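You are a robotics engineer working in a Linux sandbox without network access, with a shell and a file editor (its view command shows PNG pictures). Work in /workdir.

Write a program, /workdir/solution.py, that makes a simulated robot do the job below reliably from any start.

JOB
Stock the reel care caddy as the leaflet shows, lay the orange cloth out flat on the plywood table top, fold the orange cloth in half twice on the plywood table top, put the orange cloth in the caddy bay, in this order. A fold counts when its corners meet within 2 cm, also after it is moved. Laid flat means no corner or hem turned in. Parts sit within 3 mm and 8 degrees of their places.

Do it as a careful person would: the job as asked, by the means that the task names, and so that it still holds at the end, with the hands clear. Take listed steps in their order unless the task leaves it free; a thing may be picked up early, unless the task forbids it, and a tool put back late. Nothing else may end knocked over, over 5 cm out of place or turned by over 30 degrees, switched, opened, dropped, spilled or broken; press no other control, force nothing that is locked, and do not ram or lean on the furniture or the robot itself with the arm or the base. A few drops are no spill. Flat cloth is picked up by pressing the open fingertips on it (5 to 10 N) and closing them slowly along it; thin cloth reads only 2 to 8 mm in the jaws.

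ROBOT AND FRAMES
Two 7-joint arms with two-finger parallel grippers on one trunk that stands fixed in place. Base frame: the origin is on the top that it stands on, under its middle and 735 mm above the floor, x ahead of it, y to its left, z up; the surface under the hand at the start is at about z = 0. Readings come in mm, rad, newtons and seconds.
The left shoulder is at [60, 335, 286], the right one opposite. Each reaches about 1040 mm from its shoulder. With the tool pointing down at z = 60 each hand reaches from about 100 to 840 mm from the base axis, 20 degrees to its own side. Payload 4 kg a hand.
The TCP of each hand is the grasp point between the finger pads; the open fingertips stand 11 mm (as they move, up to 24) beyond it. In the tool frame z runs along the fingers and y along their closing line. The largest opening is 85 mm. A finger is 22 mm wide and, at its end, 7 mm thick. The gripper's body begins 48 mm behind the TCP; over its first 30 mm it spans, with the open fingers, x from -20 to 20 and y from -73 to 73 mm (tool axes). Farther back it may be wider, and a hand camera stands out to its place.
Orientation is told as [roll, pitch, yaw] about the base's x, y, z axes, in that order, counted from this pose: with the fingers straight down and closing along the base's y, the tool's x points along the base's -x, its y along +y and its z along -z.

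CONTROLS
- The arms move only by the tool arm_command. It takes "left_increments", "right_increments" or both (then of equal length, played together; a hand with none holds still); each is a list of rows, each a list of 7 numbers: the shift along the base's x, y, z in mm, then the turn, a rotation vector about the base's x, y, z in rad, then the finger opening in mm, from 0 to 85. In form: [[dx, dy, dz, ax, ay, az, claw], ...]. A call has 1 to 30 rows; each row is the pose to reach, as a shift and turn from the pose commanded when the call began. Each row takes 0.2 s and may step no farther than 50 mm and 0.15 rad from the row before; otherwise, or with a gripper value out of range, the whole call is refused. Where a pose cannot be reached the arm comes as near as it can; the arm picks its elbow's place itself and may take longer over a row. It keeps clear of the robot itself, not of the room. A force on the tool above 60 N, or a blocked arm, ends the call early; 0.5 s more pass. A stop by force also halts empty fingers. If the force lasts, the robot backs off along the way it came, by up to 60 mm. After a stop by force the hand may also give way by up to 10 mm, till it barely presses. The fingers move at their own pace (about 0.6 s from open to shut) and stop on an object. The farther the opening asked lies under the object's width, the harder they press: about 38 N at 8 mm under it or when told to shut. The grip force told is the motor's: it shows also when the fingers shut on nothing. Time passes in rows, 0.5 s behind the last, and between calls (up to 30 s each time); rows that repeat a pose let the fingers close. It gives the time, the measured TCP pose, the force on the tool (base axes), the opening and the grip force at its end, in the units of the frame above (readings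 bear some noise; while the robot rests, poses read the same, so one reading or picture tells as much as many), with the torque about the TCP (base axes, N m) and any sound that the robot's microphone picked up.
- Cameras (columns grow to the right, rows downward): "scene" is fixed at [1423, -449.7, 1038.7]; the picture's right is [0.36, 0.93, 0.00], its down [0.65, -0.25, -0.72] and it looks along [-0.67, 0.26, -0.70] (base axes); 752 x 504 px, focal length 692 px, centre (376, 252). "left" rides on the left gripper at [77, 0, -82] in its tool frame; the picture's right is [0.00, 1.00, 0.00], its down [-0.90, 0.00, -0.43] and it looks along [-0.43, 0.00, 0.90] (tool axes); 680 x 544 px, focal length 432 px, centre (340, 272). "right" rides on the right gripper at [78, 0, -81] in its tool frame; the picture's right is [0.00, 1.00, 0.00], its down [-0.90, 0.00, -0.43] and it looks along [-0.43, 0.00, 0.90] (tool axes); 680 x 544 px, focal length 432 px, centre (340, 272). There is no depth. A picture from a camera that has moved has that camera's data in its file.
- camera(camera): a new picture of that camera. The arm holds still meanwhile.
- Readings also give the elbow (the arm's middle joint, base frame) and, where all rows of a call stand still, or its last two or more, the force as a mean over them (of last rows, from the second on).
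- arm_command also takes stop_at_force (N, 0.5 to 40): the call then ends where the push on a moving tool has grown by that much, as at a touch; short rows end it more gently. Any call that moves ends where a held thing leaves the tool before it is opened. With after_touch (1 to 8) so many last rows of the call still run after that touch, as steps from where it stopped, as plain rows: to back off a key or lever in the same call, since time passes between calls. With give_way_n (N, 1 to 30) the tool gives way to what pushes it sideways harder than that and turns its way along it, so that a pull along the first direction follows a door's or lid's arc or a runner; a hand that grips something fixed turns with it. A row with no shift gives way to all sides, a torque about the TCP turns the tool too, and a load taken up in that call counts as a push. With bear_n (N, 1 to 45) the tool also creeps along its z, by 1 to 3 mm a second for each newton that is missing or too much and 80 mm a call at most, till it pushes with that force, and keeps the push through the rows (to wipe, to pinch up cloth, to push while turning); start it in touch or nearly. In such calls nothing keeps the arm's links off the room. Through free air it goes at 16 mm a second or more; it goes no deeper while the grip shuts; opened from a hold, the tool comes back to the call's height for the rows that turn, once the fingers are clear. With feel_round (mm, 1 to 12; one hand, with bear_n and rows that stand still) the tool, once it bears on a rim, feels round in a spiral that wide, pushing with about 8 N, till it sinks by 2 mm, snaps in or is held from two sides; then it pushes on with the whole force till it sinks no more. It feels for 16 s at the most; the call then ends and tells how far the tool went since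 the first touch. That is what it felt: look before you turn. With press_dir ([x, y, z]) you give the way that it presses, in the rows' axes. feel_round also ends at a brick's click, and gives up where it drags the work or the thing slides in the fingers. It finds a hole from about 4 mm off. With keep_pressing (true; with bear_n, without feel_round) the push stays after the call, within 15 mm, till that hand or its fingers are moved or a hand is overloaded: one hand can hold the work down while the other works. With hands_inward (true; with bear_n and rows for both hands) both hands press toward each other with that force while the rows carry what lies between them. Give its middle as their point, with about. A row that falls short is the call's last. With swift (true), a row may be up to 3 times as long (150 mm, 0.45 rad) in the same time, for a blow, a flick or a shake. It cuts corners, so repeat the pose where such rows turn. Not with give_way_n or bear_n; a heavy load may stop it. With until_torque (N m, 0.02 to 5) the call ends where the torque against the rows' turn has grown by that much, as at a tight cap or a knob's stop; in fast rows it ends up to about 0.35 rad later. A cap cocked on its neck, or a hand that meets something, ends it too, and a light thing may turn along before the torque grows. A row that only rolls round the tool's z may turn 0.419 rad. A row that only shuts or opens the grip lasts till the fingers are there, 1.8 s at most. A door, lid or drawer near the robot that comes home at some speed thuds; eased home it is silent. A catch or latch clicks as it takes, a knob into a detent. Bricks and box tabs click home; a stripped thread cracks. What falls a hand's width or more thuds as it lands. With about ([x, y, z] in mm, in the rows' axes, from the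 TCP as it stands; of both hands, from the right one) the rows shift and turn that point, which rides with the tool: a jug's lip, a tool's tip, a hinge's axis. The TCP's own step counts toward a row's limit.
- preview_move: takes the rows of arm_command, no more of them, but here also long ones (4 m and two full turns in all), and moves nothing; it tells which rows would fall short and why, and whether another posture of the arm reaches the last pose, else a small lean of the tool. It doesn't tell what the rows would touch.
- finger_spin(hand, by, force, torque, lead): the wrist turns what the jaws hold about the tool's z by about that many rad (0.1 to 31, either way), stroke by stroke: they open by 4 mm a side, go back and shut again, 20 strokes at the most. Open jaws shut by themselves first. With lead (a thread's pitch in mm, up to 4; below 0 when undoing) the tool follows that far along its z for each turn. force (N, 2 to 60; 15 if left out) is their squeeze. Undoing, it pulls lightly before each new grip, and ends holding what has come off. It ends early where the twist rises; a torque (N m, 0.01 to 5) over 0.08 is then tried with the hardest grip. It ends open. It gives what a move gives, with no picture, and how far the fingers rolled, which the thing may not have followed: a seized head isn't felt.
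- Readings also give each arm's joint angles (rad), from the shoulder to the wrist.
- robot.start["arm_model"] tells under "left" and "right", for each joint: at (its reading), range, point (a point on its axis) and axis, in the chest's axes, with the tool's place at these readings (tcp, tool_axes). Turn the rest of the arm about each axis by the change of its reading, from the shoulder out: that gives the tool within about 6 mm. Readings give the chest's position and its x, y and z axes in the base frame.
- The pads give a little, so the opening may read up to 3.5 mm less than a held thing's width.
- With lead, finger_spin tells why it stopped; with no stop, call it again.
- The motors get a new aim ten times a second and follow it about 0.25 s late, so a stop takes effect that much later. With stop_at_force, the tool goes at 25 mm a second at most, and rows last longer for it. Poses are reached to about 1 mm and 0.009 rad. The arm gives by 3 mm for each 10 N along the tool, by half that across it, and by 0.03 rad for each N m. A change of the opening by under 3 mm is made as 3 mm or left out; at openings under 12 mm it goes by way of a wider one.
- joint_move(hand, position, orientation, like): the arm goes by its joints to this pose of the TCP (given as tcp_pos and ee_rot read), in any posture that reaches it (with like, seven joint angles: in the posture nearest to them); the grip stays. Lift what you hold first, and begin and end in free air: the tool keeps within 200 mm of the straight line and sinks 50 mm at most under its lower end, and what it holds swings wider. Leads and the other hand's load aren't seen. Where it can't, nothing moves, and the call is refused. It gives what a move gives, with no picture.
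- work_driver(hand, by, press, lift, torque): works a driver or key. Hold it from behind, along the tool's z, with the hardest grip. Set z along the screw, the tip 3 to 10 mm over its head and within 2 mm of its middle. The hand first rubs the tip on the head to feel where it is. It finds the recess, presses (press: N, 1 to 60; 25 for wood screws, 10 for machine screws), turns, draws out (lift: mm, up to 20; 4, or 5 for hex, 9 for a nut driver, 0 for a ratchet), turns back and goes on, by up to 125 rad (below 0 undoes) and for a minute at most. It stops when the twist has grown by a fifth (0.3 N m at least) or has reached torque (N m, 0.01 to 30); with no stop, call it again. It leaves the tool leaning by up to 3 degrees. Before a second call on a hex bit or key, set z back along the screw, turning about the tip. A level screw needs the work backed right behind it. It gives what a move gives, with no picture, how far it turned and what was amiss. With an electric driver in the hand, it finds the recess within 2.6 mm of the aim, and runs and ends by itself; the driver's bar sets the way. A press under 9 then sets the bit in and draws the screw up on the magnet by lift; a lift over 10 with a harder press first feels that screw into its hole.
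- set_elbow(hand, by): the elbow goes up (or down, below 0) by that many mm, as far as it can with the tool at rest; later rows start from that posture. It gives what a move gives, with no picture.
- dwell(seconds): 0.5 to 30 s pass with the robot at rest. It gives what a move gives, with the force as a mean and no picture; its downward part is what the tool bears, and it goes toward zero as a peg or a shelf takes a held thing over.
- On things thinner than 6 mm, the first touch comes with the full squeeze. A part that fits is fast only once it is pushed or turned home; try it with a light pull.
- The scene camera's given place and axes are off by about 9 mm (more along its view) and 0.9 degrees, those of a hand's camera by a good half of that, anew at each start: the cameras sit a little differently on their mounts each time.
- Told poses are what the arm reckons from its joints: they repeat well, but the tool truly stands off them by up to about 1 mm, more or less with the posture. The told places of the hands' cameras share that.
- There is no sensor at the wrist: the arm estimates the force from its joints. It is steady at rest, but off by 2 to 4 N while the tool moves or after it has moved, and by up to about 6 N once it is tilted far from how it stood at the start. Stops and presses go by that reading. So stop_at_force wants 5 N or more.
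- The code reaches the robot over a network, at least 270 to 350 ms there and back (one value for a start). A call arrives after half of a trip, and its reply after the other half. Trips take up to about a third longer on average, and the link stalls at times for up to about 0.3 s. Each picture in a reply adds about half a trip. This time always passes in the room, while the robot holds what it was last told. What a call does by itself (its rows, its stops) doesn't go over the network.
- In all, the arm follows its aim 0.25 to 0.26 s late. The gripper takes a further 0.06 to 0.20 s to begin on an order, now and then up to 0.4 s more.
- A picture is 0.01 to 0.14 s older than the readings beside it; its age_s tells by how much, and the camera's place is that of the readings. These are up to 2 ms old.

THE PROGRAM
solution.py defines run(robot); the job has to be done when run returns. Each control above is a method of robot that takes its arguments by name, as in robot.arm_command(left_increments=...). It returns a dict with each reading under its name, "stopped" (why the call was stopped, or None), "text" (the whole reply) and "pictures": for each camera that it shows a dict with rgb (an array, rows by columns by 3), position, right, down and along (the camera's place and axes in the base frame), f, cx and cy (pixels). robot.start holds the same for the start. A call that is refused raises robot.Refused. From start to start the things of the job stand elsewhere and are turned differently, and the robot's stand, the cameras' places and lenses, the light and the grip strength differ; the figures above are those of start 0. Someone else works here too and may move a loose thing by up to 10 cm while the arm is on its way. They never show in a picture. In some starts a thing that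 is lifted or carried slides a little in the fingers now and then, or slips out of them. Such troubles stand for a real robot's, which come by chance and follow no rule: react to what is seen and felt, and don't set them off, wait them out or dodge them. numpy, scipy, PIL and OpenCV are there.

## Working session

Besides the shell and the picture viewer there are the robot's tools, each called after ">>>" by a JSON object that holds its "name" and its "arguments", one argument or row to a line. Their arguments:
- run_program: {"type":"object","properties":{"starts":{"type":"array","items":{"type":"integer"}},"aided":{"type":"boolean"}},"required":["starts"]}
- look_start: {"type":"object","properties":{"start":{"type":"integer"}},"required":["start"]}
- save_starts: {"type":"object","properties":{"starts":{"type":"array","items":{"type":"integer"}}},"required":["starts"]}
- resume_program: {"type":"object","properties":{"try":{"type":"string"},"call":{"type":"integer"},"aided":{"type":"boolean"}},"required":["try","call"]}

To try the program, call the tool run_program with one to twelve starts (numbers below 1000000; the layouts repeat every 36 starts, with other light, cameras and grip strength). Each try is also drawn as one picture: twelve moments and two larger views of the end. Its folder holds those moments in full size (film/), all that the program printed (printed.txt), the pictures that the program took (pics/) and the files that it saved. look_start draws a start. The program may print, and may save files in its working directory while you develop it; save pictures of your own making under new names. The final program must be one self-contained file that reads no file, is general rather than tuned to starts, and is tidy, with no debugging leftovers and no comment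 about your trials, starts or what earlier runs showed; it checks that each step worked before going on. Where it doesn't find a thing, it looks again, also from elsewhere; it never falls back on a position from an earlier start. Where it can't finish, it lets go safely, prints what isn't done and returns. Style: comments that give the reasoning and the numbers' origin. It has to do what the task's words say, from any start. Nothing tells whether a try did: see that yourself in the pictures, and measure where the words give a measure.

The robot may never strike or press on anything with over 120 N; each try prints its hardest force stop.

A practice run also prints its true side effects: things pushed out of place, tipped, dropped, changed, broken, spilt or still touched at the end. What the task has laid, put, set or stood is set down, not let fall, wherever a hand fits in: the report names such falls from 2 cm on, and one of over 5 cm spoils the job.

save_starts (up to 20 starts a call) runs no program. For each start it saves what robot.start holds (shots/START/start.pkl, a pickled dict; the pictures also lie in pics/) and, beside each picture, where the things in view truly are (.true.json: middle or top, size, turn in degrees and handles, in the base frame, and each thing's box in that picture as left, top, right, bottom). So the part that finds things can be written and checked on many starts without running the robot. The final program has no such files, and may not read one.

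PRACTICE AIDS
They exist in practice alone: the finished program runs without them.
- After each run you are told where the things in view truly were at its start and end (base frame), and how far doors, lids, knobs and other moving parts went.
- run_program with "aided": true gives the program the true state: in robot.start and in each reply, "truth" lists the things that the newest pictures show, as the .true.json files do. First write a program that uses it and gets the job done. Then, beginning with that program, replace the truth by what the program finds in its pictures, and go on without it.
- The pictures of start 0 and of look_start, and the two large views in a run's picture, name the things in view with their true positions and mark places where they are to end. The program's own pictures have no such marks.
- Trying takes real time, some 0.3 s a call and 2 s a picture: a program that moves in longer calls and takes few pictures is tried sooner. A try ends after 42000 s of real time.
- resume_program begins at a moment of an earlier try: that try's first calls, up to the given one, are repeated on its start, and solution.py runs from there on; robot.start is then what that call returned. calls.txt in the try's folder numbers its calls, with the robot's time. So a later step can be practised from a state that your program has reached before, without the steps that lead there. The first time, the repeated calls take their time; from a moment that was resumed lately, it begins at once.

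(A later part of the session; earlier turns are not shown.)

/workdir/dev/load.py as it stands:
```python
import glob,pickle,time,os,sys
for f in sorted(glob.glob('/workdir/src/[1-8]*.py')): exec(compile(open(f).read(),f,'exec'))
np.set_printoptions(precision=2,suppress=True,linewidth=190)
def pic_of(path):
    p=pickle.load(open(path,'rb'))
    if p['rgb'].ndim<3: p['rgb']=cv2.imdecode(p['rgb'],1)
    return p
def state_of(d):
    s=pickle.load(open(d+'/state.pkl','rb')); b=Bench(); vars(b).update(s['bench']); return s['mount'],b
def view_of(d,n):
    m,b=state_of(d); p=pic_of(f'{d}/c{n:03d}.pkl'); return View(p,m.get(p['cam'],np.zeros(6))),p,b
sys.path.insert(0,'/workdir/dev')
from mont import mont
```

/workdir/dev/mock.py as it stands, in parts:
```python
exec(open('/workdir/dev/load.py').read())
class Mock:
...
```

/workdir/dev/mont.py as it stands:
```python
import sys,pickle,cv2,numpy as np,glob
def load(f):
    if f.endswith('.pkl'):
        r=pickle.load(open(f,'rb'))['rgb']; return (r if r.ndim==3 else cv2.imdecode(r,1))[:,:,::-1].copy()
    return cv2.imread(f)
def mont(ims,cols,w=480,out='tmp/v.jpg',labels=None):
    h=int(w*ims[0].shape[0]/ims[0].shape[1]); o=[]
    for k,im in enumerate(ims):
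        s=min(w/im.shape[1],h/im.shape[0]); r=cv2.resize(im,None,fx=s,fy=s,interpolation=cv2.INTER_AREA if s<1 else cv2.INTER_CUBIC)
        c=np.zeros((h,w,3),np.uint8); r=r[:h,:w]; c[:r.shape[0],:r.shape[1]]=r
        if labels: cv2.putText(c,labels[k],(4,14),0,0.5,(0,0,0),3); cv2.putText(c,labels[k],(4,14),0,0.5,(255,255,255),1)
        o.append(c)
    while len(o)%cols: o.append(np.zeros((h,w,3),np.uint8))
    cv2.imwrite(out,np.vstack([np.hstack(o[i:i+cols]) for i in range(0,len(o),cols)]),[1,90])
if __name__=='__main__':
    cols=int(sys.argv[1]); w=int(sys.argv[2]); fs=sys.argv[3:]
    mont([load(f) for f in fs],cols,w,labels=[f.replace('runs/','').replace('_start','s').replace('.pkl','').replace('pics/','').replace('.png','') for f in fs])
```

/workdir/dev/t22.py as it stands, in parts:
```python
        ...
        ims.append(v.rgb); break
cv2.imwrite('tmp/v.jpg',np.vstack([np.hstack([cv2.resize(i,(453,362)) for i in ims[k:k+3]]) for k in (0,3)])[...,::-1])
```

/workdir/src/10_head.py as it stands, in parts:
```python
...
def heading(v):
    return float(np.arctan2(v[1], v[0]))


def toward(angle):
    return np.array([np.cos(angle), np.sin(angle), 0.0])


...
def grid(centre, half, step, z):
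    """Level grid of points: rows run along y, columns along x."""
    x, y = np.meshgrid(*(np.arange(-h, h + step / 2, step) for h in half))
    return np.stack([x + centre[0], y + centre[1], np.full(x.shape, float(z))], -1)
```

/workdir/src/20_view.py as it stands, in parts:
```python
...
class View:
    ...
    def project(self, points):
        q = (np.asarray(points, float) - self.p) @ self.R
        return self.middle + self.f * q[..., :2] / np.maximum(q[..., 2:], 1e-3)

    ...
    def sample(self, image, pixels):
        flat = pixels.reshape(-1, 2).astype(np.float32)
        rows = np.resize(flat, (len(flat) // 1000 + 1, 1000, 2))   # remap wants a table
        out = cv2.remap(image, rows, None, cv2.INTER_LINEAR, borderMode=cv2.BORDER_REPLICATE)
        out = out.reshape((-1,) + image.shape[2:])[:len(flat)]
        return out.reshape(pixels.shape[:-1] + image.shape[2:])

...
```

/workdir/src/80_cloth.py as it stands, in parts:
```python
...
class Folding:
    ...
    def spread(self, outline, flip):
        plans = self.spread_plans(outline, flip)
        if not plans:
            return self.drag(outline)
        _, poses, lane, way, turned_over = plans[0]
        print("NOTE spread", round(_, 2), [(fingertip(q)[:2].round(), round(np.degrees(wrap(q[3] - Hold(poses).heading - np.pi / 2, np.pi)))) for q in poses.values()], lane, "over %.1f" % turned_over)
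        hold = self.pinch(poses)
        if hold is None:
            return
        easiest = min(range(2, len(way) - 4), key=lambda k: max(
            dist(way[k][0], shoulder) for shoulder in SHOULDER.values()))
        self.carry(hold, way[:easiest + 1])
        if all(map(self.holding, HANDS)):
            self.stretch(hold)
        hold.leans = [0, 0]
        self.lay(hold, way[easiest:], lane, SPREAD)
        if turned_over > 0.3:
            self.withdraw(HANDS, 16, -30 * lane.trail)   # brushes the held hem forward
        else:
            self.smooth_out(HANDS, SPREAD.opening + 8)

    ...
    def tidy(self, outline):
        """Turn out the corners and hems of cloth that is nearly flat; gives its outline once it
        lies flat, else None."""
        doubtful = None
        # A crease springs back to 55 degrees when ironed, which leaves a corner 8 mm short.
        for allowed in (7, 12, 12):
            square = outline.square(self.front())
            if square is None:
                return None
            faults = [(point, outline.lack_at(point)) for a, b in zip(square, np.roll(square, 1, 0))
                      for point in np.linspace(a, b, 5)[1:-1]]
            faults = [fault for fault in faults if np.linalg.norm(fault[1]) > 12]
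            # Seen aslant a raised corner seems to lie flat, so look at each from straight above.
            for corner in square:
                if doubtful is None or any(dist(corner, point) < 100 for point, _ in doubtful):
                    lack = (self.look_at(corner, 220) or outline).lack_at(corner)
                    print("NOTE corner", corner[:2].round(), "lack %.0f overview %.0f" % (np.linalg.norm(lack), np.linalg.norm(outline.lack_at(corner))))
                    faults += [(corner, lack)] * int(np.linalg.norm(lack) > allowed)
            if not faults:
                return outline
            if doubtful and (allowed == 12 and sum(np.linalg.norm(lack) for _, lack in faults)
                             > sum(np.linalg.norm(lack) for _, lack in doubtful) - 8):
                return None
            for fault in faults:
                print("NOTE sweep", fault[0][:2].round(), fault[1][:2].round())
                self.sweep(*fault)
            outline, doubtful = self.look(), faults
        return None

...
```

>>> {"name": "run_program", "arguments": {
  "starts": [0,1,2,3,4,5,6,7,15,24,31,33],
  "aided": true
}}

```text
start 0: the program ran to its end; ended at 245 s after 86 calls; force stops 0; side effects: kit cloth on the floor; picture: runs/029_start0/film.png
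truly, at the start (base frame, mm): grease jar middle [515.0, -77.0, 32.0], turned 42.0 degrees; polish jar middle [375.0, -77.0, 36.0], turned -42.0 degrees; cleaner bottle middle [445.0, -80.0, 52.0], turned 0.0 degrees; reel oil bottle middle [540.0, 8.0, 49.0], turned 57.0 degrees; swab tube middle [413.0, 6.0, 49.0], turned -19.0 degrees; wax stick middle [350.0, 3.0, 40.0], turned -57.0 degrees; graphite tube middle [477.0, 10.0, 46.0], turned 19.0 degrees; orange cloth middle [895.0, 69.0, 21.0], its own corners [[830.0, -16.0, 7.0], [904.0, 41.0, 1.0], [997.0, -5.0, 10.0], [840.0, 196.0, 1.0]], 29% lying open; plywood table top top [445.0, -2.0, 0.0], turned 0.0 degrees; caddy bay top [445.0, -28.0, 8.0], turned 0.0 degrees; caddy leaflet middle [418.0, 261.0, 133.0], turned 0.0 degrees; reel care caddy middle [445.0, -2.0, 14.0], turned 0.0 degrees
truly, at the end (base frame, mm): grease jar middle [515.0, -77.0, 32.0], turned 42.0 degrees; polish jar middle [375.0, -77.0, 36.0], turned -42.0 degrees; cleaner bottle middle [445.0, -80.0, 52.0], turned 0.0 degrees; reel oil bottle middle [540.0, 8.0, 49.0], turned 57.0 degrees; swab tube middle [413.0, 6.0, 49.0], turned -19.0 degrees; wax stick middle [350.0, 3.0, 40.0], turned -57.0 degrees; graphite tube middle [477.0, 10.0, 46.0], turned 19.0 degrees; orange cloth middle [413.0, -460.0, -726.0], its own corners [[454.0, -465.0, -726.0], [480.0, -537.0, -734.0], [475.0, -618.0, -731.0], [244.0, -449.0, -734.0]], 48% lying open; plywood table top top [445.0, -2.0, 0.0], turned 0.0 degrees; caddy bay top [445.0, -28.0, 8.0], turned 0.0 degrees; caddy leaflet middle [419.0, 261.0, 133.0], turned 0.0 degrees
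*cloth_now())
  File "solution.py", line 2023, in look
    ol = _look(self, *a, **k); ev('look', area=ol.area / SIDE ** 2, quad=ol.quad()[:, :2], **cloth_now()); return ol
  File "solution.py", line 1685, in look
    raise Trouble("the cloth wasn't found")
<run_path>.Trouble: the cloth wasn't found

start 1: the program ran to its end; ended at 485 s after 151 calls; force stops 0; side effects: none; picture: runs/029_start1/film.png
truly, at the start (base frame, mm): grease jar middle [310.0, -206.0, 32.0], turned -3.0 degrees; polish jar middle [211.0, -107.0, 36.0], turned -87.0 degrees; cleaner bottle middle [258.0, -159.0, 52.0], turned -45.0 degrees; reel oil bottle middle [388.0, -164.0, 49.0], turned 12.0 degrees; swab tube middle [296.0, -76.0, 49.0], turned -64.0 degrees; wax stick middle [250.0, -33.0, 40.0], turned -102.0 degrees; graphite tube middle [344.0, -118.0, 46.0], turned -26.0 degrees; orange cloth middle [638.0, -416.0, 19.0], its own corners [[525.0, -418.0, 3.0], [619.0, -446.0, 1.0], [632.0, -518.0, 20.0], [703.0, -278.0, 1.0]], 30% lying open; plywood table top top [313.0, -104.0, 0.0], turned -45.0 degrees; caddy bay top [295.0, -122.0, 8.0], turned -45.0 degrees; caddy leaflet middle [479.0, 113.0, 133.0], turned -42.0 degrees; reel care caddy middle [313.0, -104.0, 14.0], turned -45.0 degrees
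truly, at the end (base frame, mm): grease jar middle [310.0, -206.0, 32.0], turned -3.0 degrees; polish jar middle [211.0, -107.0, 36.0], turned -87.0 degrees; cleaner bottle middle [258.0, -159.0, 52.0], turned -45.0 degrees; reel oil bottle middle [388.0, -164.0, 49.0], turned 12.0 degrees; swab tube middle [296.0, -76.0, 49.0], turned -64.0 degrees; wax stick middle [250.0, -33.0, 40.0], turned -102.0 degrees; graphite tube middle [344.0, -118.0, 46.0], turned -26.0 degrees; orange cloth middle [545.0, -430.0, 6.0], its own corners [[338.0, -470.0, 5.0], [575.0, -581.0, 21.0], [703.0, -455.0, 1.0], [537.0, -228.0, 1.0]], 71% lying open; plywood table top top [313.0, -104.0, 0.0], turned -45.0 degrees; caddy bay top [295.0, -122.0, 8.0], turned -45.0 degrees

start 2: the program ran to its end; ended at 561 s after 193 calls; force stops 0; side effects: none; picture: runs/029_start2/film.png
truly, at the start (base frame, mm): grease jar middle [515.0, -77.0, 32.0], turned 42.0 degrees; polish jar middle [375.0, -77.0, 36.0], turned -42.0 degrees; cleaner bottle middle [445.0, -80.0, 52.0], turned 0.0 degrees; reel oil bottle middle [540.0, 8.0, 49.0], turned 57.0 degrees; swab tube middle [413.0, 6.0, 49.0], turned -19.0 degrees; wax stick middle [350.0, 3.0, 40.0], turned -57.0 degrees; graphite tube middle [477.0, 10.0, 46.0], turned 19.0 degrees; orange cloth middle [860.0, -2.0, 21.0], its own corners [[811.0, -85.0, 17.0], [878.0, -20.0, 1.0], [944.0, -46.0, 1.0], [778.0, 64.0, 1.0]], 25% lying open; plywood table top top [445.0, -2.0, 0.0], turned 0.0 degrees; caddy bay top [445.0, -28.0, 8.0], turned 0.0 degrees; caddy leaflet middle [477.0, 276.0, 133.0], turned 0.0 degrees; reel care caddy middle [445.0, -2.0, 14.0], turned 0.0 degrees
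truly, at the end (base frame, mm): grease jar middle [509.0, -73.0, 32.0], turned 44.0 degrees; polish jar middle [369.0, -77.0, 36.0], turned -40.0 degrees; cleaner bottle middle [439.0, -78.0, 52.0], turned 2.0 degrees; reel oil bottle middle [532.0, 13.0, 49.0], turned 59.0 degrees; swab tube middle [404.0, 7.0, 49.0], turned -17.0 degrees; wax stick middle [342.0, 2.0, 40.0], turned -55.0 degrees; graphite tube middle [468.0, 13.0, 46.0], turned 21.0 degrees; orange cloth middle [757.0, -152.0, 2.0], its own corners [[967.0, -90.0, 6.0], [816.0, -352.0, 15.0], [546.0, -215.0, 6.0], [700.0, 39.0, 1.0]], 98% lying open; plywood table top top [445.0, -2.0, 0.0], turned 0.0 degrees; caddy bay top [437.0, -26.0, 8.0], turned 2.0 degrees; caddy leaflet middle [477.0, 276.0, 133.0], turned 0.0 degrees

start 3: the program ran to its end; ended at 189 s after 73 calls; force stops 0; side effects: none; picture: runs/029_start3/film.png
truly, at the start (base frame, mm): grease jar middle [515.0, -77.0, 32.0], turned 42.0 degrees; polish jar middle [375.0, -77.0, 36.0], turned -42.0 degrees; cleaner bottle middle [445.0, -80.0, 52.0], turned 0.0 degrees; reel oil bottle middle [540.0, 8.0, 49.0], turned 57.0 degrees; swab tube middle [413.0, 6.0, 49.0], turned -19.0 degrees; wax stick middle [350.0, 3.0, 40.0], turned -57.0 degrees; graphite tube middle [477.0, 10.0, 46.0], turned 19.0 degrees; orange cloth middle [885.0, 43.0, 22.0], its own corners [[837.0, -48.0, 8.0], [886.0, 22.0, 1.0], [945.0, 14.0, 1.0], [793.0, 123.0, 1.0]], 24% lying open; plywood table top top [445.0, -2.0, 0.0], turned 0.0 degrees; caddy bay top [445.0, -28.0, 8.0], turned 0.0 degrees; caddy leaflet middle [464.0, 256.0, 133.0], turned 0.0 degrees; reel care caddy middle [445.0, -2.0, 14.0],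 turned 0.0 degrees
truly, at the end (base frame, mm): grease jar middle [515.0, -77.0, 32.0], turned 42.0 degrees; polish jar middle [375.0, -77.0, 36.0], turned -42.0 degrees; cleaner bottle middle [435.0, -117.0, 33.0], turned -8.0 degrees; reel oil bottle middle [540.0, 8.0, 49.0], turned 57.0 degrees; swab tube middle [413.0, 6.0, 49.0], turned -19.0 degrees; wax stick middle [350.0, 3.0, 40.0], turned -57.0 degrees; graphite tube middle [477.0, 10.0, 46.0], turned 19.0 degrees; orange cloth middle [388.0, -276.0, 6.0], its own corners [[237.0, -217.0, 1.0], [519.0, -214.0, 3.0], [542.0, -197.0, 1.0], [230.0, -203.0, 2.0]], 47% lying open; plywood table top top [445.0, -2.0, 0.0], turned 0.0 degrees; caddy bay top [445.0, -28.0, 8.0], turned 0.0 degrees; reel care caddy middle [445.0, -2.0, 14.0], turned 0.0 degrees
*cloth_now())
  File "solution.py", line 2023, in look
    ol = _look(self, *a, **k); ev('look', area=ol.area / SIDE ** 2, quad=ol.quad()[:, :2], **cloth_now()); return ol
  File "solution.py", line 1685, in look
    raise Trouble("the cloth wasn't found")
<run_path>.Trouble: the cloth wasn't found

start 4: the program ran to its end; ended at 97 s after 33 calls; force stops 0; side effects: kit cloth is still touched; picture: runs/029_start4/film.png
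truly, at the start (base frame, mm): grease jar middle [515.0, -77.0, 32.0], turned 42.0 degrees; polish jar middle [375.0, -77.0, 36.0], turned -42.0 degrees; cleaner bottle middle [445.0, -80.0, 52.0], turned 0.0 degrees; reel oil bottle middle [540.0, 8.0, 49.0], turned 57.0 degrees; swab tube middle [413.0, 6.0, 49.0], turned -19.0 degrees; wax stick middle [350.0, 3.0, 40.0], turned -57.0 degrees; graphite tube middle [477.0, 10.0, 46.0], turned 19.0 degrees; orange cloth middle [906.0, 44.0, 20.0], its own corners [[852.0, -45.0, 8.0], [923.0, 16.0, 1.0], [984.0, -21.0, 1.0], [855.0, 149.0, 1.0]], 24% lying open; plywood table top top [445.0, -2.0, 0.0], turned 0.0 degrees; caddy bay top [445.0, -28.0, 8.0], turned 0.0 degrees; caddy leaflet middle [485.0, 263.0, 133.0], turned -4.0 degrees; reel care caddy middle [445.0, -2.0, 14.0], turned 0.0 degrees
truly, at the end (base frame, mm): grease jar middle [515.0, -77.0, 32.0], turned 42.0 degrees; polish jar middle [375.0, -77.0, 36.0], turned -42.0 degrees; cleaner bottle middle [445.0, -80.0, 52.0], turned 0.0 degrees; reel oil bottle middle [540.0, 8.0, 49.0], turned 57.0 degrees; swab tube middle [413.0, 6.0, 49.0], turned -19.0 degrees; wax stick middle [350.0, 3.0, 40.0], turned -57.0 degrees; graphite tube middle [477.0, 10.0, 46.0], turned 19.0 degrees; orange cloth middle [659.0, -13.0, 59.0], its own corners [[619.0, -84.0, 42.0], [722.0, -104.0, 2.0], [755.0, -24.0, 131.0], [587.0, 74.0, 134.0]], 30% lying open; plywood table top top [445.0, -2.0, 0.0], turned 0.0 degrees; caddy bay top [445.0, -28.0, 8.0], turned 0.0 degrees; reel care caddy middle [445.0, -2.0, 14.0], turned 0.0 degrees; caddy leaflet middle [485.0, 263.0, 133.0], turned -4.0 degrees
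l
    try: rep = f(**kw)
               ~^^^^^^
    return self._answer()
           ~~~~~~~~~~~~^^
Refused: row 1 steps farther than a row can; nothing moved

start 5: the program ran to its end; ended at 498 s after 184 calls; force stops 0; side effects: none; picture: runs/029_start5/film.png
truly, at the start (base frame, mm): grease jar middle [465.0, -77.0, 32.0], turned 42.0 degrees; polish jar middle [325.0, -77.0, 36.0], turned -42.0 degrees; cleaner bottle middle [395.0, -80.0, 52.0], turned 0.0 degrees; reel oil bottle middle [490.0, 8.0, 49.0], turned 57.0 degrees; swab tube middle [363.0, 6.0, 49.0], turned -19.0 degrees; wax stick middle [300.0, 3.0, 40.0], turned -57.0 degrees; graphite tube middle [427.0, 10.0, 46.0], turned 19.0 degrees; orange cloth middle [814.0, 4.0, 20.0], its own corners [[729.0, -65.0, 2.0], [802.0, -36.0, 1.0], [938.0, -69.0, 25.0], [774.0, 142.0, 1.0]], 33% lying open; plywood table top top [395.0, -2.0, 0.0], turned 0.0 degrees; caddy bay top [395.0, -28.0, 8.0], turned 0.0 degrees; caddy leaflet middle [419.0, 267.0, 133.0], turned 3.0 degrees; reel care caddy middle [395.0, -2.0, 14.0], turned 0.0 degrees
truly, at the end (base frame, mm): grease jar middle [465.0, -77.0, 32.0], turned 42.0 degrees; polish jar middle [325.0, -77.0, 36.0], turned -42.0 degrees; cleaner bottle middle [395.0, -80.0, 52.0], turned 0.0 degrees; reel oil bottle middle [490.0, 8.0, 49.0], turned 57.0 degrees; swab tube middle [363.0, 6.0, 49.0], turned -19.0 degrees; wax stick middle [300.0, 3.0, 40.0], turned -57.0 degrees; graphite tube middle [427.0, 10.0, 46.0], turned 19.0 degrees; orange cloth middle [770.0, -120.0, 4.0], its own corners [[863.0, -255.0, 1.0], [916.0, -44.0, 1.0], [694.0, 77.0, 9.0], [593.0, -201.0, 33.0]], 84% lying open;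 plywood table top top [395.0, -2.0, 0.0], turned 0.0 degrees; caddy bay top [395.0, -28.0, 8.0], turned 0.0 degrees; caddy leaflet middle [419.0, 266.0, 133.0], turned 3.0 degrees

start 6: the program ran to its end; ended at 481 s after 168 calls; force stops 0; side effects: none; picture: runs/029_start6/film.png
truly, at the start (base frame, mm): grease jar middle [515.0, -77.0, 32.0], turned 42.0 degrees; polish jar middle [375.0, -77.0, 36.0], turned -42.0 degrees; cleaner bottle middle [445.0, -80.0, 52.0], turned 0.0 degrees; reel oil bottle middle [540.0, 8.0, 49.0], turned 57.0 degrees; swab tube middle [413.0, 6.0, 49.0], turned -19.0 degrees; wax stick middle [350.0, 3.0, 40.0], turned -57.0 degrees; graphite tube middle [477.0, 10.0, 46.0], turned 19.0 degrees; orange cloth middle [926.0, 34.0, 25.0], its own corners [[885.0, -52.0, 20.0], [950.0, -12.0, 3.0], [981.0, -16.0, 15.0], [807.0, 85.0, 1.0]], 24% lying open; plywood table top top [445.0, -2.0, 0.0], turned 0.0 degrees; caddy bay top [445.0, -28.0, 8.0], turned 0.0 degrees; caddy leaflet middle [471.0, 262.0, 133.0], turned -5.0 degrees; reel care caddy middle [445.0, -2.0, 14.0], turned 0.0 degrees
truly, at the end (base frame, mm): grease jar middle [515.0, -77.0, 32.0], turned 42.0 degrees; polish jar middle [375.0, -77.0, 36.0], turned -42.0 degrees; cleaner bottle middle [445.0, -80.0, 52.0], turned 0.0 degrees; reel oil bottle middle [540.0, 8.0, 49.0], turned 57.0 degrees; swab tube middle [413.0, 6.0, 49.0], turned -19.0 degrees; wax stick middle [350.0, 3.0, 40.0], turned -57.0 degrees; graphite tube middle [477.0, 10.0, 46.0], turned 19.0 degrees; orange cloth middle [765.0, -147.0, 2.0], its own corners [[548.0, -196.0, 1.0], [729.0, 8.0, 1.0], [983.0, -100.0, 6.0], [811.0, -357.0,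 3.0]], 98% lying open; plywood table top top [445.0, -2.0, 0.0], turned 0.0 degrees; caddy bay top [445.0, -28.0, 8.0], turned 0.0 degrees; caddy leaflet middle [484.0, 269.0, 133.0], turned -5.0 degrees

start 7: the program ran to its end; ended at 523 s after 198 calls; force stops 0; side effects: none; picture: runs/029_start7/film.png
truly, at the start (base frame, mm): grease jar middle [515.0, -77.0, 32.0], turned 42.0 degrees; polish jar middle [375.0, -77.0, 36.0], turned -42.0 degrees; cleaner bottle middle [445.0, -80.0, 52.0], turned 0.0 degrees; reel oil bottle middle [540.0, 8.0, 49.0], turned 57.0 degrees; swab tube middle [413.0, 6.0, 49.0], turned -19.0 degrees; wax stick middle [350.0, 3.0, 40.0], turned -57.0 degrees; graphite tube middle [477.0, 10.0, 46.0], turned 19.0 degrees; orange cloth middle [891.0, -31.0, 21.0], its own corners [[849.0, -123.0, 8.0], [891.0, -68.0, 1.0], [979.0, -51.0, 28.0], [795.0, 62.0, 1.0]], 30% lying open; plywood table top top [445.0, -2.0, 0.0], turned 0.0 degrees; caddy bay top [445.0, -28.0, 8.0], turned 0.0 degrees; caddy leaflet middle [413.0, 271.0, 133.0], turned -2.0 degrees; reel care caddy middle [445.0, -2.0, 14.0], turned 0.0 degrees
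truly, at the end (base frame, mm): grease jar middle [507.0, -75.0, 32.0], turned 44.0 degrees; polish jar middle [368.0, -80.0, 36.0], turned -40.0 degrees; cleaner bottle middle [438.0, -81.0, 52.0], turned 2.0 degrees; reel oil bottle middle [530.0, 10.0, 49.0], turned 59.0 degrees; swab tube middle [402.0, 4.0, 49.0], turned -17.0 degrees; wax stick middle [340.0, -2.0, 40.0], turned -54.0 degrees; graphite tube middle [467.0, 10.0, 46.0], turned 21.0 degrees; orange cloth middle [664.0, -67.0, 6.0], its own corners [[765.0, -246.0, 1.0], [553.0, -177.0, 24.0], [618.0, 93.0, 2.0], [791.0, 21.0, 1.0]], 72% lying open; plywood table top top [445.0, -2.0, 0.0], turned 0.0 degrees; caddy bay top [435.0, -29.0, 8.0], turned 2.0 degrees; caddy leaflet middle [414.0, 269.0, 133.0], turned -2.0 degrees

start 15: the program ran to its end; ended at 525 s after 177 calls; force stops 0; side effects: none; picture: runs/029_start15/film.png
truly, at the start (base frame, mm): grease jar middle [310.0, -206.0, 32.0], turned -3.0 degrees; polish jar middle [211.0, -107.0, 36.0], turned -87.0 degrees; cleaner bottle middle [258.0, -159.0, 52.0], turned -45.0 degrees; reel oil bottle middle [388.0, -164.0, 49.0], turned 12.0 degrees; swab tube middle [296.0, -76.0, 49.0], turned -64.0 degrees; wax stick middle [250.0, -33.0, 40.0], turned -102.0 degrees; graphite tube middle [344.0, -118.0, 46.0], turned -26.0 degrees; orange cloth middle [617.0, -402.0, 21.0], its own corners [[527.0, -444.0, 5.0], [609.0, -433.0, 1.0], [697.0, -499.0, 40.0], [618.0, -274.0, 1.0]], 30% lying open; plywood table top top [313.0, -104.0, 0.0], turned -45.0 degrees; caddy bay top [295.0, -122.0, 8.0], turned -45.0 degrees; caddy leaflet middle [472.0, 108.0, 133.0], turned -42.0 degrees; reel care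 caddy middle [313.0, -104.0, 14.0], turned -45.0 degrees
truly, at the end (base frame, mm): grease jar middle [310.0, -206.0, 32.0], turned -3.0 degrees; polish jar middle [211.0, -107.0, 36.0], turned -87.0 degrees; cleaner bottle middle [258.0, -159.0, 52.0], turned -45.0 degrees; reel oil bottle middle [388.0, -164.0, 49.0], turned 12.0 degrees; swab tube middle [296.0, -76.0, 49.0], turned -64.0 degrees; wax stick middle [250.0, -33.0, 40.0], turned -102.0 degrees; graphite tube middle [344.0, -118.0, 46.0], turned -26.0 degrees; orange cloth middle [507.0, -279.0, 10.0], its own corners [[640.0, -296.0, 1.0], [460.0, -411.0, 1.0], [443.0, -403.0, 1.0], [580.0, -309.0, 17.0]], 34% lying open; plywood table top top [313.0, -104.0, 0.0], turned -45.0 degrees; caddy bay top [295.0, -122.0, 8.0], turned -45.0 degrees

start 24: the program ran to its end; ended at 492 s after 187 calls; force stops 0; side effects: none; picture: runs/029_start24/film.png
truly, at the start (base frame, mm): grease jar middle [465.0, -77.0, 32.0], turned 42.0 degrees; polish jar middle [325.0, -77.0, 36.0], turned -42.0 degrees; cleaner bottle middle [395.0, -80.0, 52.0], turned 0.0 degrees; reel oil bottle middle [490.0, 8.0, 49.0], turned 57.0 degrees; swab tube middle [363.0, 6.0, 49.0], turned -19.0 degrees; wax stick middle [300.0, 3.0, 40.0], turned -57.0 degrees; graphite tube middle [427.0, 10.0, 46.0], turned 19.0 degrees; orange cloth middle [845.0, 69.0, 23.0], its own corners [[796.0, -14.0, 8.0], [857.0, 46.0, 1.0], [923.0, 28.0, 1.0], [770.0, 147.0, 1.0]], 23% lying open; plywood table top top [395.0, -2.0, 0.0], turned 0.0 degrees; caddy bay top [395.0, -28.0, 8.0], turned 0.0 degrees; caddy leaflet middle [401.0, 266.0, 133.0], turned 0.0 degrees; reel care caddy middle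 [395.0, -2.0, 14.0], turned 0.0 degrees
truly, at the end (base frame, mm): grease jar middle [464.0, -77.0, 32.0], turned 42.0 degrees; polish jar middle [324.0, -77.0, 36.0], turned -42.0 degrees; cleaner bottle middle [394.0, -80.0, 52.0], turned 0.0 degrees; reel oil bottle middle [489.0, 8.0, 49.0], turned 57.0 degrees; swab tube middle [362.0, 6.0, 49.0], turned -19.0 degrees; wax stick middle [299.0, 3.0, 40.0], turned -57.0 degrees; graphite tube middle [426.0, 10.0, 46.0], turned 19.0 degrees; orange cloth middle [655.0, -59.0, 4.0], its own corners [[790.0, -229.0, 5.0], [821.0, 80.0, 1.0], [570.0, 100.0, 20.0], [480.0, -182.0, 6.0]], 90% lying open; plywood table top top [395.0, -2.0, 0.0], turned 0.0 degrees; caddy bay top [394.0, -28.0, 8.0], turned 0.0 degrees; caddy leaflet middle [401.0, 266.0, 133.0], turned 0.0 degrees

start 31: the program ran to its end; ended at 229 s after 83 calls; force stops 0; side effects: none; picture: runs/029_start31/film.png
truly, at the start (base frame, mm): grease jar middle [274.0, -312.0, 32.0], turned -3.0 degrees; polish jar middle [175.0, -214.0, 36.0], turned -87.0 degrees; cleaner bottle middle [223.0, -265.0, 52.0], turned -45.0 degrees; reel oil bottle middle [352.0, -270.0, 49.0], turned 12.0 degrees; swab tube middle [261.0, -182.0, 49.0], turned -64.0 degrees; wax stick middle [214.0, -139.0, 40.0], turned -102.0 degrees; graphite tube middle [309.0, -224.0, 46.0], turned -26.0 degrees; orange cloth middle [617.0, -481.0, 22.0], its own corners [[520.0, -480.0, 7.0], [599.0, -493.0, 1.0], [615.0, -552.0, 10.0], [647.0, -352.0, 1.0]], 26% lying open; plywood table top top [278.0, -210.0, 0.0], turned -45.0 degrees; caddy bay top [260.0, -228.0, 8.0], turned -45.0 degrees; caddy leaflet middle [469.0, -18.0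, 133.0], turned -40.0 degrees; reel care caddy middle [278.0, -210.0, 14.0], turned -45.0 degrees
truly, at the end (base frame, mm): grease jar middle [274.0, -312.0, 32.0], turned -3.0 degrees; polish jar middle [175.0, -214.0, 36.0], turned -87.0 degrees; cleaner bottle middle [223.0, -265.0, 52.0], turned -45.0 degrees; reel oil bottle middle [352.0, -270.0, 49.0], turned 12.0 degrees; swab tube middle [261.0, -182.0, 49.0], turned -64.0 degrees; wax stick middle [214.0, -139.0, 40.0], turned -102.0 degrees; graphite tube middle [309.0, -224.0, 46.0], turned -26.0 degrees; orange cloth middle [545.0, -406.0, 13.0], its own corners [[718.0, -283.0, 9.0], [564.0, -437.0, 1.0], [401.0, -548.0, 4.0], [551.0, -493.0, 1.0]], 32% lying open; plywood table top top [278.0, -210.0, 0.0], turned -45.0 degrees; caddy bay top [260.0, -228.0, 8.0], turned -45.0 degrees
= self.look()
  File "solution.py", line 2023, in look
    ol = _look(self, *a, **k); ev('look', area=ol.area / SIDE ** 2, quad=ol.quad()[:, :2], **cloth_now()); return ol
  File "solution.py", line 1685, in look
    raise Trouble("the cloth wasn't found")
<run_path>.Trouble: the cloth wasn't found

start 33: the program ran to its end; ended at 508 s after 177 calls; force stops 0; side effects: none; picture: runs/029_start33/film.png
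truly, at the start (base frame, mm): grease jar middle [274.0, -312.0, 32.0], turned -3.0 degrees; polish jar middle [175.0, -214.0, 36.0], turned -87.0 degrees; cleaner bottle middle [223.0, -265.0, 52.0], turned -45.0 degrees; reel oil bottle middle [352.0, -270.0, 49.0], turned 12.0 degrees; swab tube middle [261.0, -182.0, 49.0], turned -64.0 degrees; wax stick middle [214.0, -139.0, 40.0], turned -102.0 degrees; graphite tube middle [309.0, -224.0, 46.0], turned -26.0 degrees; orange cloth middle [649.0, -482.0, 20.0], its own corners [[540.0, -499.0, 15.0], [634.0, -507.0, 1.0], [687.0, -574.0, 44.0], [696.0, -367.0, 1.0]], 31% lying open; plywood table top top [278.0, -210.0, 0.0], turned -45.0 degrees; caddy leaflet middle [479.0, -28.0, 133.0], turned -45.0 degrees; reel care caddy middle [278.0, -210.0, 14.0], turned -45.0 degrees
truly, at the end (base frame, mm): grease jar middle [274.0, -312.0, 32.0], turned -3.0 degrees; polish jar middle [175.0, -214.0, 36.0], turned -87.0 degrees; cleaner bottle middle [223.0, -265.0, 52.0], turned -45.0 degrees; reel oil bottle middle [352.0, -270.0, 49.0], turned 12.0 degrees; swab tube middle [261.0, -182.0, 49.0], turned -64.0 degrees; wax stick middle [214.0, -139.0, 40.0], turned -102.0 degrees; graphite tube middle [309.0, -224.0, 46.0], turned -26.0 degrees; orange cloth middle [533.0, -415.0, 10.0], its own corners [[671.0, -329.0, 3.0], [444.0, -413.0, 6.0], [518.0, -581.0, 3.0], [495.0, -447.0, 1.0]], 33% lying open; plywood table top top [278.0, -210.0, 0.0], turned -45.0 degrees; caddy bay top [260.0, -228.0, 8.0], turned -45.0 degrees
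```

```bash
cd /workdir && cat > dev/evs.py <<'E'
import sys,json,glob,numpy as np
def show(d):
    print('==',d)
    for l in open(d+'/log.txt'):
        if l.startswith('EV '):
            e=json.loads(l[3:]); k=e['kind']; s='%4d #%d %s'%(e['t'],e['n'],k)
            if e.get('own'):
                o=np.array(e['own']); D=np.linalg.norm(o[:,None]-o,axis=2)
                if k=='look': s+=' open %.2f area %.2f sides %s z %s'%(e['open'],e['area'],[int(D[i,(i+1)%4]) for i in range(4)],o[:,2].astype(int).tolist())
                else: s+=' GAPS %s excess %s top %d'%(sorted(int(D[i,j]) for i in range(4) for j in range(i))[:2 if k=='fold1' else 6],np.round(e.get('excess',0)).astype(int).tolist(),e['top'])
            else: s+=' '+' '.join('%s=%s'%(a,b) for a,b in e.items() if a not in('kind','n','t'))
            print(s)
        elif l.startswith('NOTE') and '-v' in sys.argv or 'Trouble' in l[:25] or 'Refused:' in l: print('      ',l.rstrip().replace('array','').replace('np.float64','').replace('  ',' ')[5:190])
for a in sys.argv[1:]:
    if a[0]!='-':
        for d in sorted(glob.glob('/workdir/runs/'+a)): show(d)
E
python3 dev/evs.py '029_*'
```

```text
== /workdir/runs/029_start0
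  17 #3 cycle offset=50 flip=1 wipe=True first=40.0 carry_wipe=False carry_flip=1
  21 #5 look open 0.29 area 0.27 sides [93, 104, 255, 212] z [7, 1, 10, 1]
  21 #5 spread flip=1 offset=50
  71 #22 look open 0.55 area 0.54 sides [151, 193, 297, 258] z [48, 2, 1, 1]
  71 #22 spread flip=-1 offset=50
 119 #37 look open 0.78 area 0.78 sides [223, 259, 298, 295] z [1, 8, 1, 1]
 119 #37 spread flip=-1 offset=30
 167 #55 look open 0.98 area 1.01 sides [313, 310, 308, 311] z [1, 8, 1, 1]
 184 #63 flat 
       se Trouble("the cloth wasn't found")
       path>.Trouble: the cloth wasn't found
== /workdir/runs/029_start1
  18 #3 cycle offset=50 flip=-1 wipe=True first=85.0 carry_wipe=False carry_flip=1
  21 #5 look open 0.30 area 0.27 sides [98, 75, 251, 226] z [3, 1, 20, 1]
  21 #5 spread flip=-1 offset=50
  74 #22 look open 0.64 area 0.65 sides [211, 151, 315, 293] z [32, 1, 1, 1]
  74 #22 spread flip=1 offset=30
 124 #39 look open 0.54 area 0.53 sides [146, 134, 229, 216] z [1, 2, 4, 3]
 124 #39 spread flip=-1 offset=50
 181 #57 look open 0.27 area 0.25 sides [34, 274, 183, 73] z [13, 10, 38, 14]
 181 #57 spread flip=-1 offset=50
 228 #72 look open 0.30 area 0.28 sides [43, 290, 192, 68] z [6, 1, 9, 13]
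 228 #72 spread flip=1 offset=30
 240 #75 look open 0.30 area 0.28 sides [43, 290, 192, 68] z [6, 1, 9, 13]
 240 #75 spread flip=-1 offset=50
 292 #90 look open 0.59 area 0.60 sides [194, 289, 191, 213] z [6, 10, 15, 4]
 292 #90 spread flip=1 offset=50
 336 #104 look open 0.62 area 0.64 sides [206, 146, 143, 224] z [1, 1, 26, 7]
 336 #104 spread flip=-1 offset=30
 386 #120 look open 0.73 area 0.73 sides [292, 232, 169, 218] z [1, 1, 19, 5]
 386 #120 spread flip=-1 offset=50
 439 #137 look open 0.80 area 0.82 sides [296, 155, 304, 228] z [1, 1, 3, 6]
 439 #137 spread flip=1 offset=30
 484 #151 look open 0.71 area 0.71 sides [262, 180, 281, 313] z [5, 21, 1, 1]
== /workdir/runs/029_start15
  18 #3 cycle offset=50 flip=1 wipe=True first=40.0 carry_wipe=False carry_flip=1
  20 #5 look open 0.30 area 0.30 sides [82, 116, 241, 192] z [5, 1, 40, 1]
  20 #5 spread flip=1 offset=50
  68 #20 look open 0.62 area 0.63 sides [143, 249, 302, 167] z [4, 1, 16, 11]
  68 #20 spread flip=-1 offset=50
  97 #30 look open 0.60 area 0.61 sides [140, 232, 305, 174] z [15, 1, 4, 10]
  97 #30 spread flip=-1 offset=50
 147 #47 look open 0.61 area 0.62 sides [132, 215, 292, 165] z [6, 1, 1, 1]
 147 #47 spread flip=-1 offset=50
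 202 #66 look open 0.62 area 0.62 sides [125, 195, 237, 172] z [4, 1, 11, 3]
 202 #66 spread flip=-1 offset=30
 248 #81 look open 0.58 area 0.59 sides [149, 195, 298, 274] z [1, 3, 1, 1]
 248 #81 spread flip=-1 offset=30
 301 #100 look open 0.97 area 0.99 sides [306, 309, 297, 294] z [1, 1, 2, 1]
 337 #116 look open 0.97 area 1.00 sides [305, 309, 296, 296] z [1, 1, 2, 1]
 342 #118 flat 
 392 #131 look open 0.52 area 0.51 sides [310, 11, 298, 33] z [1, 1, 1, 4]
 392 #131 fold1 GAPS [11, 33] excess [8, -2, 7, 0, 1] top 18
 436 #144 look open 0.27 area 0.27 sides [10, 13, 51, 59] z [1, 1, 1, 2]
 436 #144 fold2 GAPS [10, 13, 23, 51, 53, 59] excess [10, 13, 7, 1, 12] top 28
 471 #157 look open 0.25 area 0.26 sides [26, 19, 33, 58] z [1, 1, 2, 1]
 471 #157 stow GAPS [19, 26, 33, 35, 43, 58] excess [20, 6, -3, 2, -5] top 39
 471 #157 cycle offset=50 flip=1 wipe=True first=85.0 carry_wipe=True carry_flip=1
 474 #159 look open 0.25 area 0.26 sides [26, 19, 33, 58] z [1, 1, 2, 1]
 474 #159 spread flip=1 offset=50
 525 #177 look open 0.34 area 0.34 sides [213, 18, 166, 63] z [1, 1, 1, 17]
== /workdir/runs/029_start2
  17 #3 cycle offset=30 flip=-1 wipe=True first=40.0 carry_wipe=True carry_flip=1
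  21 #5 look open 0.25 area 0.23 sides [94, 70, 199, 153] z [17, 1, 1, 1]
  21 #5 spread flip=-1 offset=30
  50 #15 look open 0.28 area 0.26 sides [112, 55, 200, 150] z [17, 1, 1, 1]
  50 #15 spread flip=1 offset=50
 105 #33 look open 0.38 area 0.38 sides [102, 143, 191, 209] z [30, 2, 3, 3]
 105 #33 spread flip=-1 offset=50
 132 #43 look open 0.39 area 0.40 sides [107, 151, 189, 202] z [28, 1, 2, 1]
 132 #43 spread flip=-1 offset=30
 183 #59 look open 0.61 area 0.62 sides [246, 223, 208, 178] z [33, 4, 6, 9]
 183 #59 spread flip=-1 offset=50
 211 #69 look open 0.64 area 0.66 sides [247, 240, 237, 182] z [33, 3, 1, 9]
 211 #69 spread flip=1 offset=30
 253 #82 look open 0.67 area 0.69 sides [263, 233, 263, 145] z [44, 4, 14, 36]
 253 #82 spread flip=-1 offset=50
 300 #99 look open 0.77 area 0.80 sides [170, 309, 289, 257] z [8, 13, 2, 1]
 300 #99 spread flip=1 offset=50
 340 #112 look open 0.57 area 0.58 sides [125, 241, 225, 204] z [1, 1, 26, 5]
 340 #112 spread flip=1 offset=50
 389 #129 look open 0.62 area 0.64 sides [148, 279, 247, 233] z [10, 1, 1, 22]
 389 #129 spread flip=-1 offset=30
 434 #145 look open 0.78 area 0.80 sides [239, 263, 232, 302] z [4, 28, 3, 1]
 434 #145 spread flip=-1 offset=30
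 482 #161 look open 0.97 area 1.00 sides [298, 297, 296, 296] z [6, 15, 6, 1]
 526 #179 look open 0.98 area 1.00 sides [302, 302, 297, 296] z [6, 15, 6, 1]
 552 #189 look open 0.98 area 1.00 sides [302, 302, 297, 296] z [6, 15, 6, 1]
 561 #193 look open 0.98 area 1.00 sides [302, 302, 297, 296] z [6, 15, 6, 1]
== /workdir/runs/029_start24
  17 #3 cycle offset=50 flip=1 wipe=True first=85.0 carry_wipe=False carry_flip=1
  21 #5 look open 0.23 area 0.22 sides [85, 68, 193, 163] z [8, 1, 1, 1]
  21 #5 spread flip=1 offset=50
  70 #23 look open 0.48 area 0.49 sides [82, 215, 245, 203] z [23, 5, 1, 1]
  70 #23 spread flip=1 offset=50
 114 #38 look open 0.49 area 0.49 sides [47, 273, 304, 164] z [17, 3, 4, 12]
 114 #38 spread flip=1 offset=50
 158 #55 look open 0.75 area 0.77 sides [301, 203, 231, 256] z [1, 10, 35, 22]
 158 #55 spread flip=-1 offset=50
 208 #73 look open 0.92 area 0.95 sides [310, 278, 273, 308] z [1, 5, 3, 1]
 208 #73 spread flip=1 offset=50
 260 #94 look open 0.78 area 0.81 sides [255, 242, 304, 204] z [6, 17, 14, 13]
 260 #94 spread flip=1 offset=50
 303 #110 look open 0.72 area 0.74 sides [310, 167, 208, 173] z [1, 1, 8, 19]
 303 #110 spread flip=-1 offset=30
 344 #125 look open 0.73 area 0.75 sides [245, 215, 309, 213] z [2, 3, 5, 12]
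 344 #125 spread flip=1 offset=50
 387 #141 look open 0.87 area 0.88 sides [308, 234, 259, 249] z [9, 1, 12, 25]
 447 #165 look open 0.90 area 0.92 sides [306, 252, 296, 308] z [9, 1, 19, 6]
 474 #177 look open 0.90 area 0.92 sides [310, 252, 296, 313] z [5, 1, 20, 6]
 489 #185 look open 0.90 area 0.93 sides [310, 252, 296, 313] z [5, 1, 20, 6]
 492 #187 look open 0.90 area 0.92 sides [310, 252, 296, 313] z [5, 1, 20, 6]
== /workdir/runs/029_start3
  17 #3 cycle offset=30 flip=1 wipe=True first=85.0 carry_wipe=True carry_flip=1
  21 #5 look open 0.24 area 0.23 sides [85, 59, 187, 176] z [8, 1, 1, 1]
  21 #5 spread flip=1 offset=30
  76 #26 look open 0.55 area 0.54 sides [138, 215, 298, 214] z [40, 1, 1, 1]
  76 #26 spread flip=-1 offset=30
 125 #43 look open 0.95 area 0.97 sides [305, 301, 302, 300] z [13, 1, 1, 1]
 143 #51 flat 
       se Trouble("the cloth wasn't found")
       path>.Trouble: the cloth wasn't found
== /workdir/runs/029_start31
  18 #3 cycle offset=50 flip=-1 wipe=True first=40.0 carry_wipe=True carry_flip=1
  21 #5 look open 0.26 area 0.25 sides [80, 61, 202, 180] z [7, 1, 10, 1]
  21 #5 spread flip=-1 offset=50
  72 #21 look open 0.85 area 0.88 sides [291, 165, 284, 294] z [1, 7, 13, 1]
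  72 #21 spread flip=-1 offset=50
 124 #39 look open 0.75 area 0.77 sides [310, 245, 248, 244] z [2, 8, 3, 1]
 124 #39 spread flip=1 offset=50
 173 #55 look open 0.35 area 0.33 sides [235, 86, 37, 226] z [22, -75, 3, 20]
 173 #55 spread flip=1 offset=30
       se Trouble("the cloth wasn't found")
       path>.Trouble: the cloth wasn't found
== /workdir/runs/029_start33
  18 #3 cycle offset=50 flip=1 wipe=True first=85.0 carry_wipe=True carry_flip=1
  21 #5 look open 0.31 area 0.30 sides [95, 95, 211, 204] z [15, 1, 44, 1]
  21 #5 spread flip=1 offset=50
  60 #16 look open 0.37 area 0.39 sides [49, 148, 159, 140] z [28, 26, 8, 1]
  60 #16 spread flip=-1 offset=50
 114 #34 look open 0.89 area 0.92 sides [257, 270, 298, 272] z [1, 1, 4, 1]
 180 #63 look open 0.88 area 0.98 sides [263, 253, 295, 261] z [8, 2, 4, 1]
 185 #67 look open 0.88 area 0.98 sides [263, 253, 295, 261] z [8, 2, 4, 1]
 185 #67 spread flip=1.0 offset=30
 230 #83 look open 0.82 area 0.91 sides [305, 215, 251, 226] z [7, 16, 8, 2]
 230 #83 spread flip=1 offset=50
 275 #98 look open 0.82 area 0.84 sides [225, 317, 292, 222] z [10, 1, 1, 1]
 275 #98 spread flip=1 offset=50
 319 #113 look open 0.40 area 0.39 sides [176, 227, 192, 127] z [1, 24, 1, 1]
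 319 #113 spread flip=-1 offset=30
 368 #132 look open 0.72 area 0.73 sides [248, 246, 314, 222] z [1, 15, 1, 1]
 368 #132 spread flip=1 offset=50
 410 #145 look open 0.75 area 0.77 sides [298, 190, 156, 225] z [1, 1, 10, 10]
 410 #145 spread flip=1 offset=50
 463 #165 look open 0.33 area 0.31 sides [259, 180, 123, 187] z [1, 9, 4, 1]
 463 #165 spread flip=1 offset=50
 507 #177 look open 0.33 area 0.32 sides [242, 183, 135, 211] z [3, 6, 3, 1]
== /workdir/runs/029_start4
  17 #3 cycle offset=50 flip=1 wipe=True first=40.0 carry_wipe=False carry_flip=-1
  21 #5 look open 0.24 area 0.24 sides [93, 71, 213, 194] z [8, 1, 1, 1]
  21 #5 spread flip=1 offset=50
  69 #22 look open 0.38 area 0.36 sides [128, 107, 212, 218] z [14, 2, 8, 30]
  69 #22 spread flip=-1 offset=50
       ed: row 1 steps farther than a row can; nothing moved
== /workdir/runs/029_start5
  18 #3 cycle offset=50 flip=-1 wipe=True first=85.0 carry_wipe=False carry_flip=-1
  22 #5 look open 0.33 area 0.32 sides [78, 141, 268, 211] z [2, 1, 25, 1]
  22 #5 spread flip=-1 offset=50
  71 #23 look open 0.74 area 0.76 sides [140, 264, 316, 280] z [1, 23, 1, 1]
  71 #23 spread flip=1 offset=50
 117 #39 look open 0.62 area 0.61 sides [178, 146, 234, 255] z [1, 20, 3, 2]
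 117 #39 spread flip=1 offset=30
 163 #55 look open 0.59 area 0.60 sides [138, 284, 229, 270] z [3, 21, 1, 1]
 163 #55 spread flip=1 offset=50
 208 #72 look open 0.80 area 0.82 sides [257, 169, 223, 311] z [1, 7, 3, 1]
 208 #72 spread flip=-1 offset=30
 252 #88 look open 0.84 area 0.86 sides [224, 312, 224, 269] z [3, 12, 1, 3]
 284 #102 look open 0.84 area 0.87 sides [248, 312, 224, 280] z [4, 12, 1, 3]
 309 #114 look open 0.86 area 0.88 sides [286, 311, 223, 293] z [26, 11, 1, 3]
 320 #120 look open 0.86 area 0.88 sides [286, 311, 223, 293] z [26, 11, 1, 3]
 320 #120 spread flip=1.0 offset=30
 366 #136 look open 0.84 area 0.86 sides [248, 244, 183, 302] z [1, 18, 12, 1]
 366 #136 spread flip=1 offset=50
 408 #152 look open 0.76 area 0.78 sides [165, 310, 231, 215] z [3, 1, 1, 4]
 408 #152 spread flip=-1 offset=50
 450 #168 look open 0.76 area 0.77 sides [176, 269, 182, 276] z [1, 4, 3, 1]
 450 #168 spread flip=1 offset=50
 497 #184 look open 0.84 area 0.83 sides [217, 252, 296, 277] z [1, 1, 9, 33]
== /workdir/runs/029_start6
  18 #3 cycle offset=50 flip=1 wipe=True first=40.0 carry_wipe=True carry_flip=-1
  22 #5 look open 0.24 area 0.23 sides [78, 33, 201, 158] z [20, 3, 15, 1]
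  22 #5 spread flip=1 offset=50
  74 #23 look open 0.31 area 0.30 sides [156, 157, 179, 76] z [41, 1, 1, 8]
  74 #23 spread flip=-1 offset=30
 132 #44 look open 0.35 area 0.35 sides [102, 109, 186, 241] z [7, 1, 1, 1]
 132 #44 spread flip=-1 offset=30
 184 #60 look open 0.74 area 0.75 sides [223, 223, 203, 267] z [5, 1, 3, 1]
 184 #60 spread flip=1 offset=30
 230 #75 look open 0.55 area 0.57 sides [83, 282, 75, 297] z [1, 37, 1, 34]
 230 #75 spread flip=-1 offset=50
 281 #93 look open 0.96 area 0.99 sides [262, 274, 296, 308] z [2, 1, 13, 25]
 329 #111 look open 0.98 area 1.01 sides [272, 273, 305, 307] z [2, 1, 13, 22]
 357 #123 look open 0.98 area 1.01 sides [272, 273, 305, 307] z [2, 1, 13, 22]
 370 #129 look open 0.98 area 1.01 sides [272, 273, 305, 307] z [2, 1, 13, 22]
 370 #129 spread flip=1.0 offset=30
 418 #144 look open 0.97 area 0.99 sides [269, 274, 304, 308] z [1, 1, 8, 3]
 466 #162 look open 0.98 area 1.00 sides [272, 276, 309, 308] z [1, 1, 6, 3]
 480 #168 look open 0.98 area 1.00 sides [272, 276, 309, 308] z [1, 1, 6, 3]
== /workdir/runs/029_start7
  17 #3 cycle offset=50 flip=-1 wipe=True first=85.0 carry_wipe=True carry_flip=-1
  21 #5 look open 0.30 area 0.22 sides [69, 93, 217, 192] z [8, 1, 28, 1]
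  21 #5 spread flip=-1 offset=50
  74 #24 look open 0.40 area 0.39 sides [133, 124, 257, 219] z [1, 11, 1, 1]
  74 #24 spread flip=1 offset=30
 120 #40 look open 0.74 area 0.74 sides [290, 177, 202, 205] z [1, 1, 12, 16]
 120 #40 spread flip=1 offset=50
 163 #55 look open 0.67 area 0.67 sides [268, 189, 282, 184] z [16, 3, 3, 1]
 163 #55 spread flip=-1 offset=50
 213 #72 look open 0.91 area 0.93 sides [264, 308, 301, 273] z [8, 17, 1, 1]
 271 #96 look open 0.79 area 0.80 sides [251, 309, 290, 224] z [19, 16, 1, 1]
 274 #98 look open 0.79 area 0.81 sides [251, 309, 290, 224] z [19, 16, 1, 1]
 274 #98 spread flip=1.0 offset=30
 316 #114 look open 0.79 area 0.80 sides [210, 276, 216, 291] z [1, 2, 2, 1]
 316 #114 spread flip=-1 offset=30
 359 #130 look open 0.83 area 0.86 sides [223, 315, 249, 223] z [5, 1, 1, 12]
 392 #144 look open 0.84 area 0.86 sides [245, 315, 249, 239] z [3, 1, 1, 12]
 415 #154 look open 0.84 area 0.86 sides [252, 316, 249, 243] z [3, 1, 1, 11]
 427 #160 look open 0.84 area 0.86 sides [252, 316, 249, 243] z [3, 1, 1, 11]
 427 #160 spread flip=1.0 offset=30
 471 #176 look open 0.79 area 0.81 sides [214, 263, 200, 257] z [1, 2, 3, 1]
 520 #196 look open 0.72 area 0.72 sides [224, 278, 187, 268] z [1, 24, 2, 1]
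 523 #198 look open 0.72 area 0.72 sides [224, 278, 187, 268] z [1, 24, 2, 1]
```

```bash
cd /workdir && cat > dev/seq.py <<'E'
"""seq.py cols size runs...: rectified views at each look, with true corners and the pinches that followed"""
exec(open('/workdir/dev/load.py').read())
import json,re
cols,size=int(sys.argv[1]),int(sys.argv[2]); ims=[]
for r in sys.argv[3:]:
    r,_,rng=r.partition(':'); d='runs/'+r; items=[]
    for l in open(d+'/log.txt'):
        if l.startswith('EV '):
            e=json.loads(l[3:])
            if e['kind']=='look': items.append([e,[],''])
        elif l.startswith('NOTE spread'):
            pts=[(float(a),float(b),float(c)) for a,b,c in re.findall(r'\(array\(\[ *(-?[\d.]+), *(-?[\d.]+)\]\), (-?\d+)\)',l)]
            items[-1][1]=pts; items[-1][2]=l.split('over')[-1].strip()
        elif l.startswith('NOTE sweep'):
            a=[float(x) for x in re.findall(r'-?[\d.]+',l)]; items[-1][1].append((a[0],a[1],None))
    if rng: a,b=map(int,rng.split('-')); items=items[a:b]
    for e,pts,txt in items:
        v,p,b=view_of(d,e['n']); o=np.array(e['own']); c=np.mean(e['quad'],0); H=230
        cells=grid(c,(H,H),2*H/size,2)[:size,:size]; im=np.ascontiguousarray(v.sample(v.rgb,v.project(cells)))
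        px=lambda q:tuple(((np.array(q[:2])-cells[0,0,:2])*size/(2*H)).astype(int).tolist())
        for k,q in enumerate(o): cv2.circle(im,px(q),4,(0,0,255),-1)
        if len(pts)==2 and pts[0][2] is not None:
            hd=heading(np.subtract(pts[1][:2],pts[0][:2]))
            for q in pts:
                w=toward(hd+np.radians(q[2]))[:2]*20; cv2.line(im,px(q[:2]-w),px(q[:2]+w),(0,255,0),2)
        else:
            for q in pts: cv2.circle(im,px(q),7,(255,0,255),1)
        im=np.ascontiguousarray(im[::-1])
        for k,q in enumerate(o): x,y=px(q); cv2.putText(im,str(k),(x+5,size-y),0,0.45,(0,0,255),1)
        cv2.putText(im,'%s #%d %.2f %s'%(r[9:],e['n'],e['open'],txt),(3,14),0,0.45,(0,0,0),1); ims.append(im)
while len(ims)%cols: ims.append(ims[0]*0)
cv2.imwrite('tmp/v.jpg',np.vstack([np.hstack(ims[k:k+cols]) for k in range(0,len(ims),cols)])[...,::-1],[1,88])
E
python3 dev/seq.py 6 300 029_start1:0-11 029_start15:0-7
```

```text
(no output)
```

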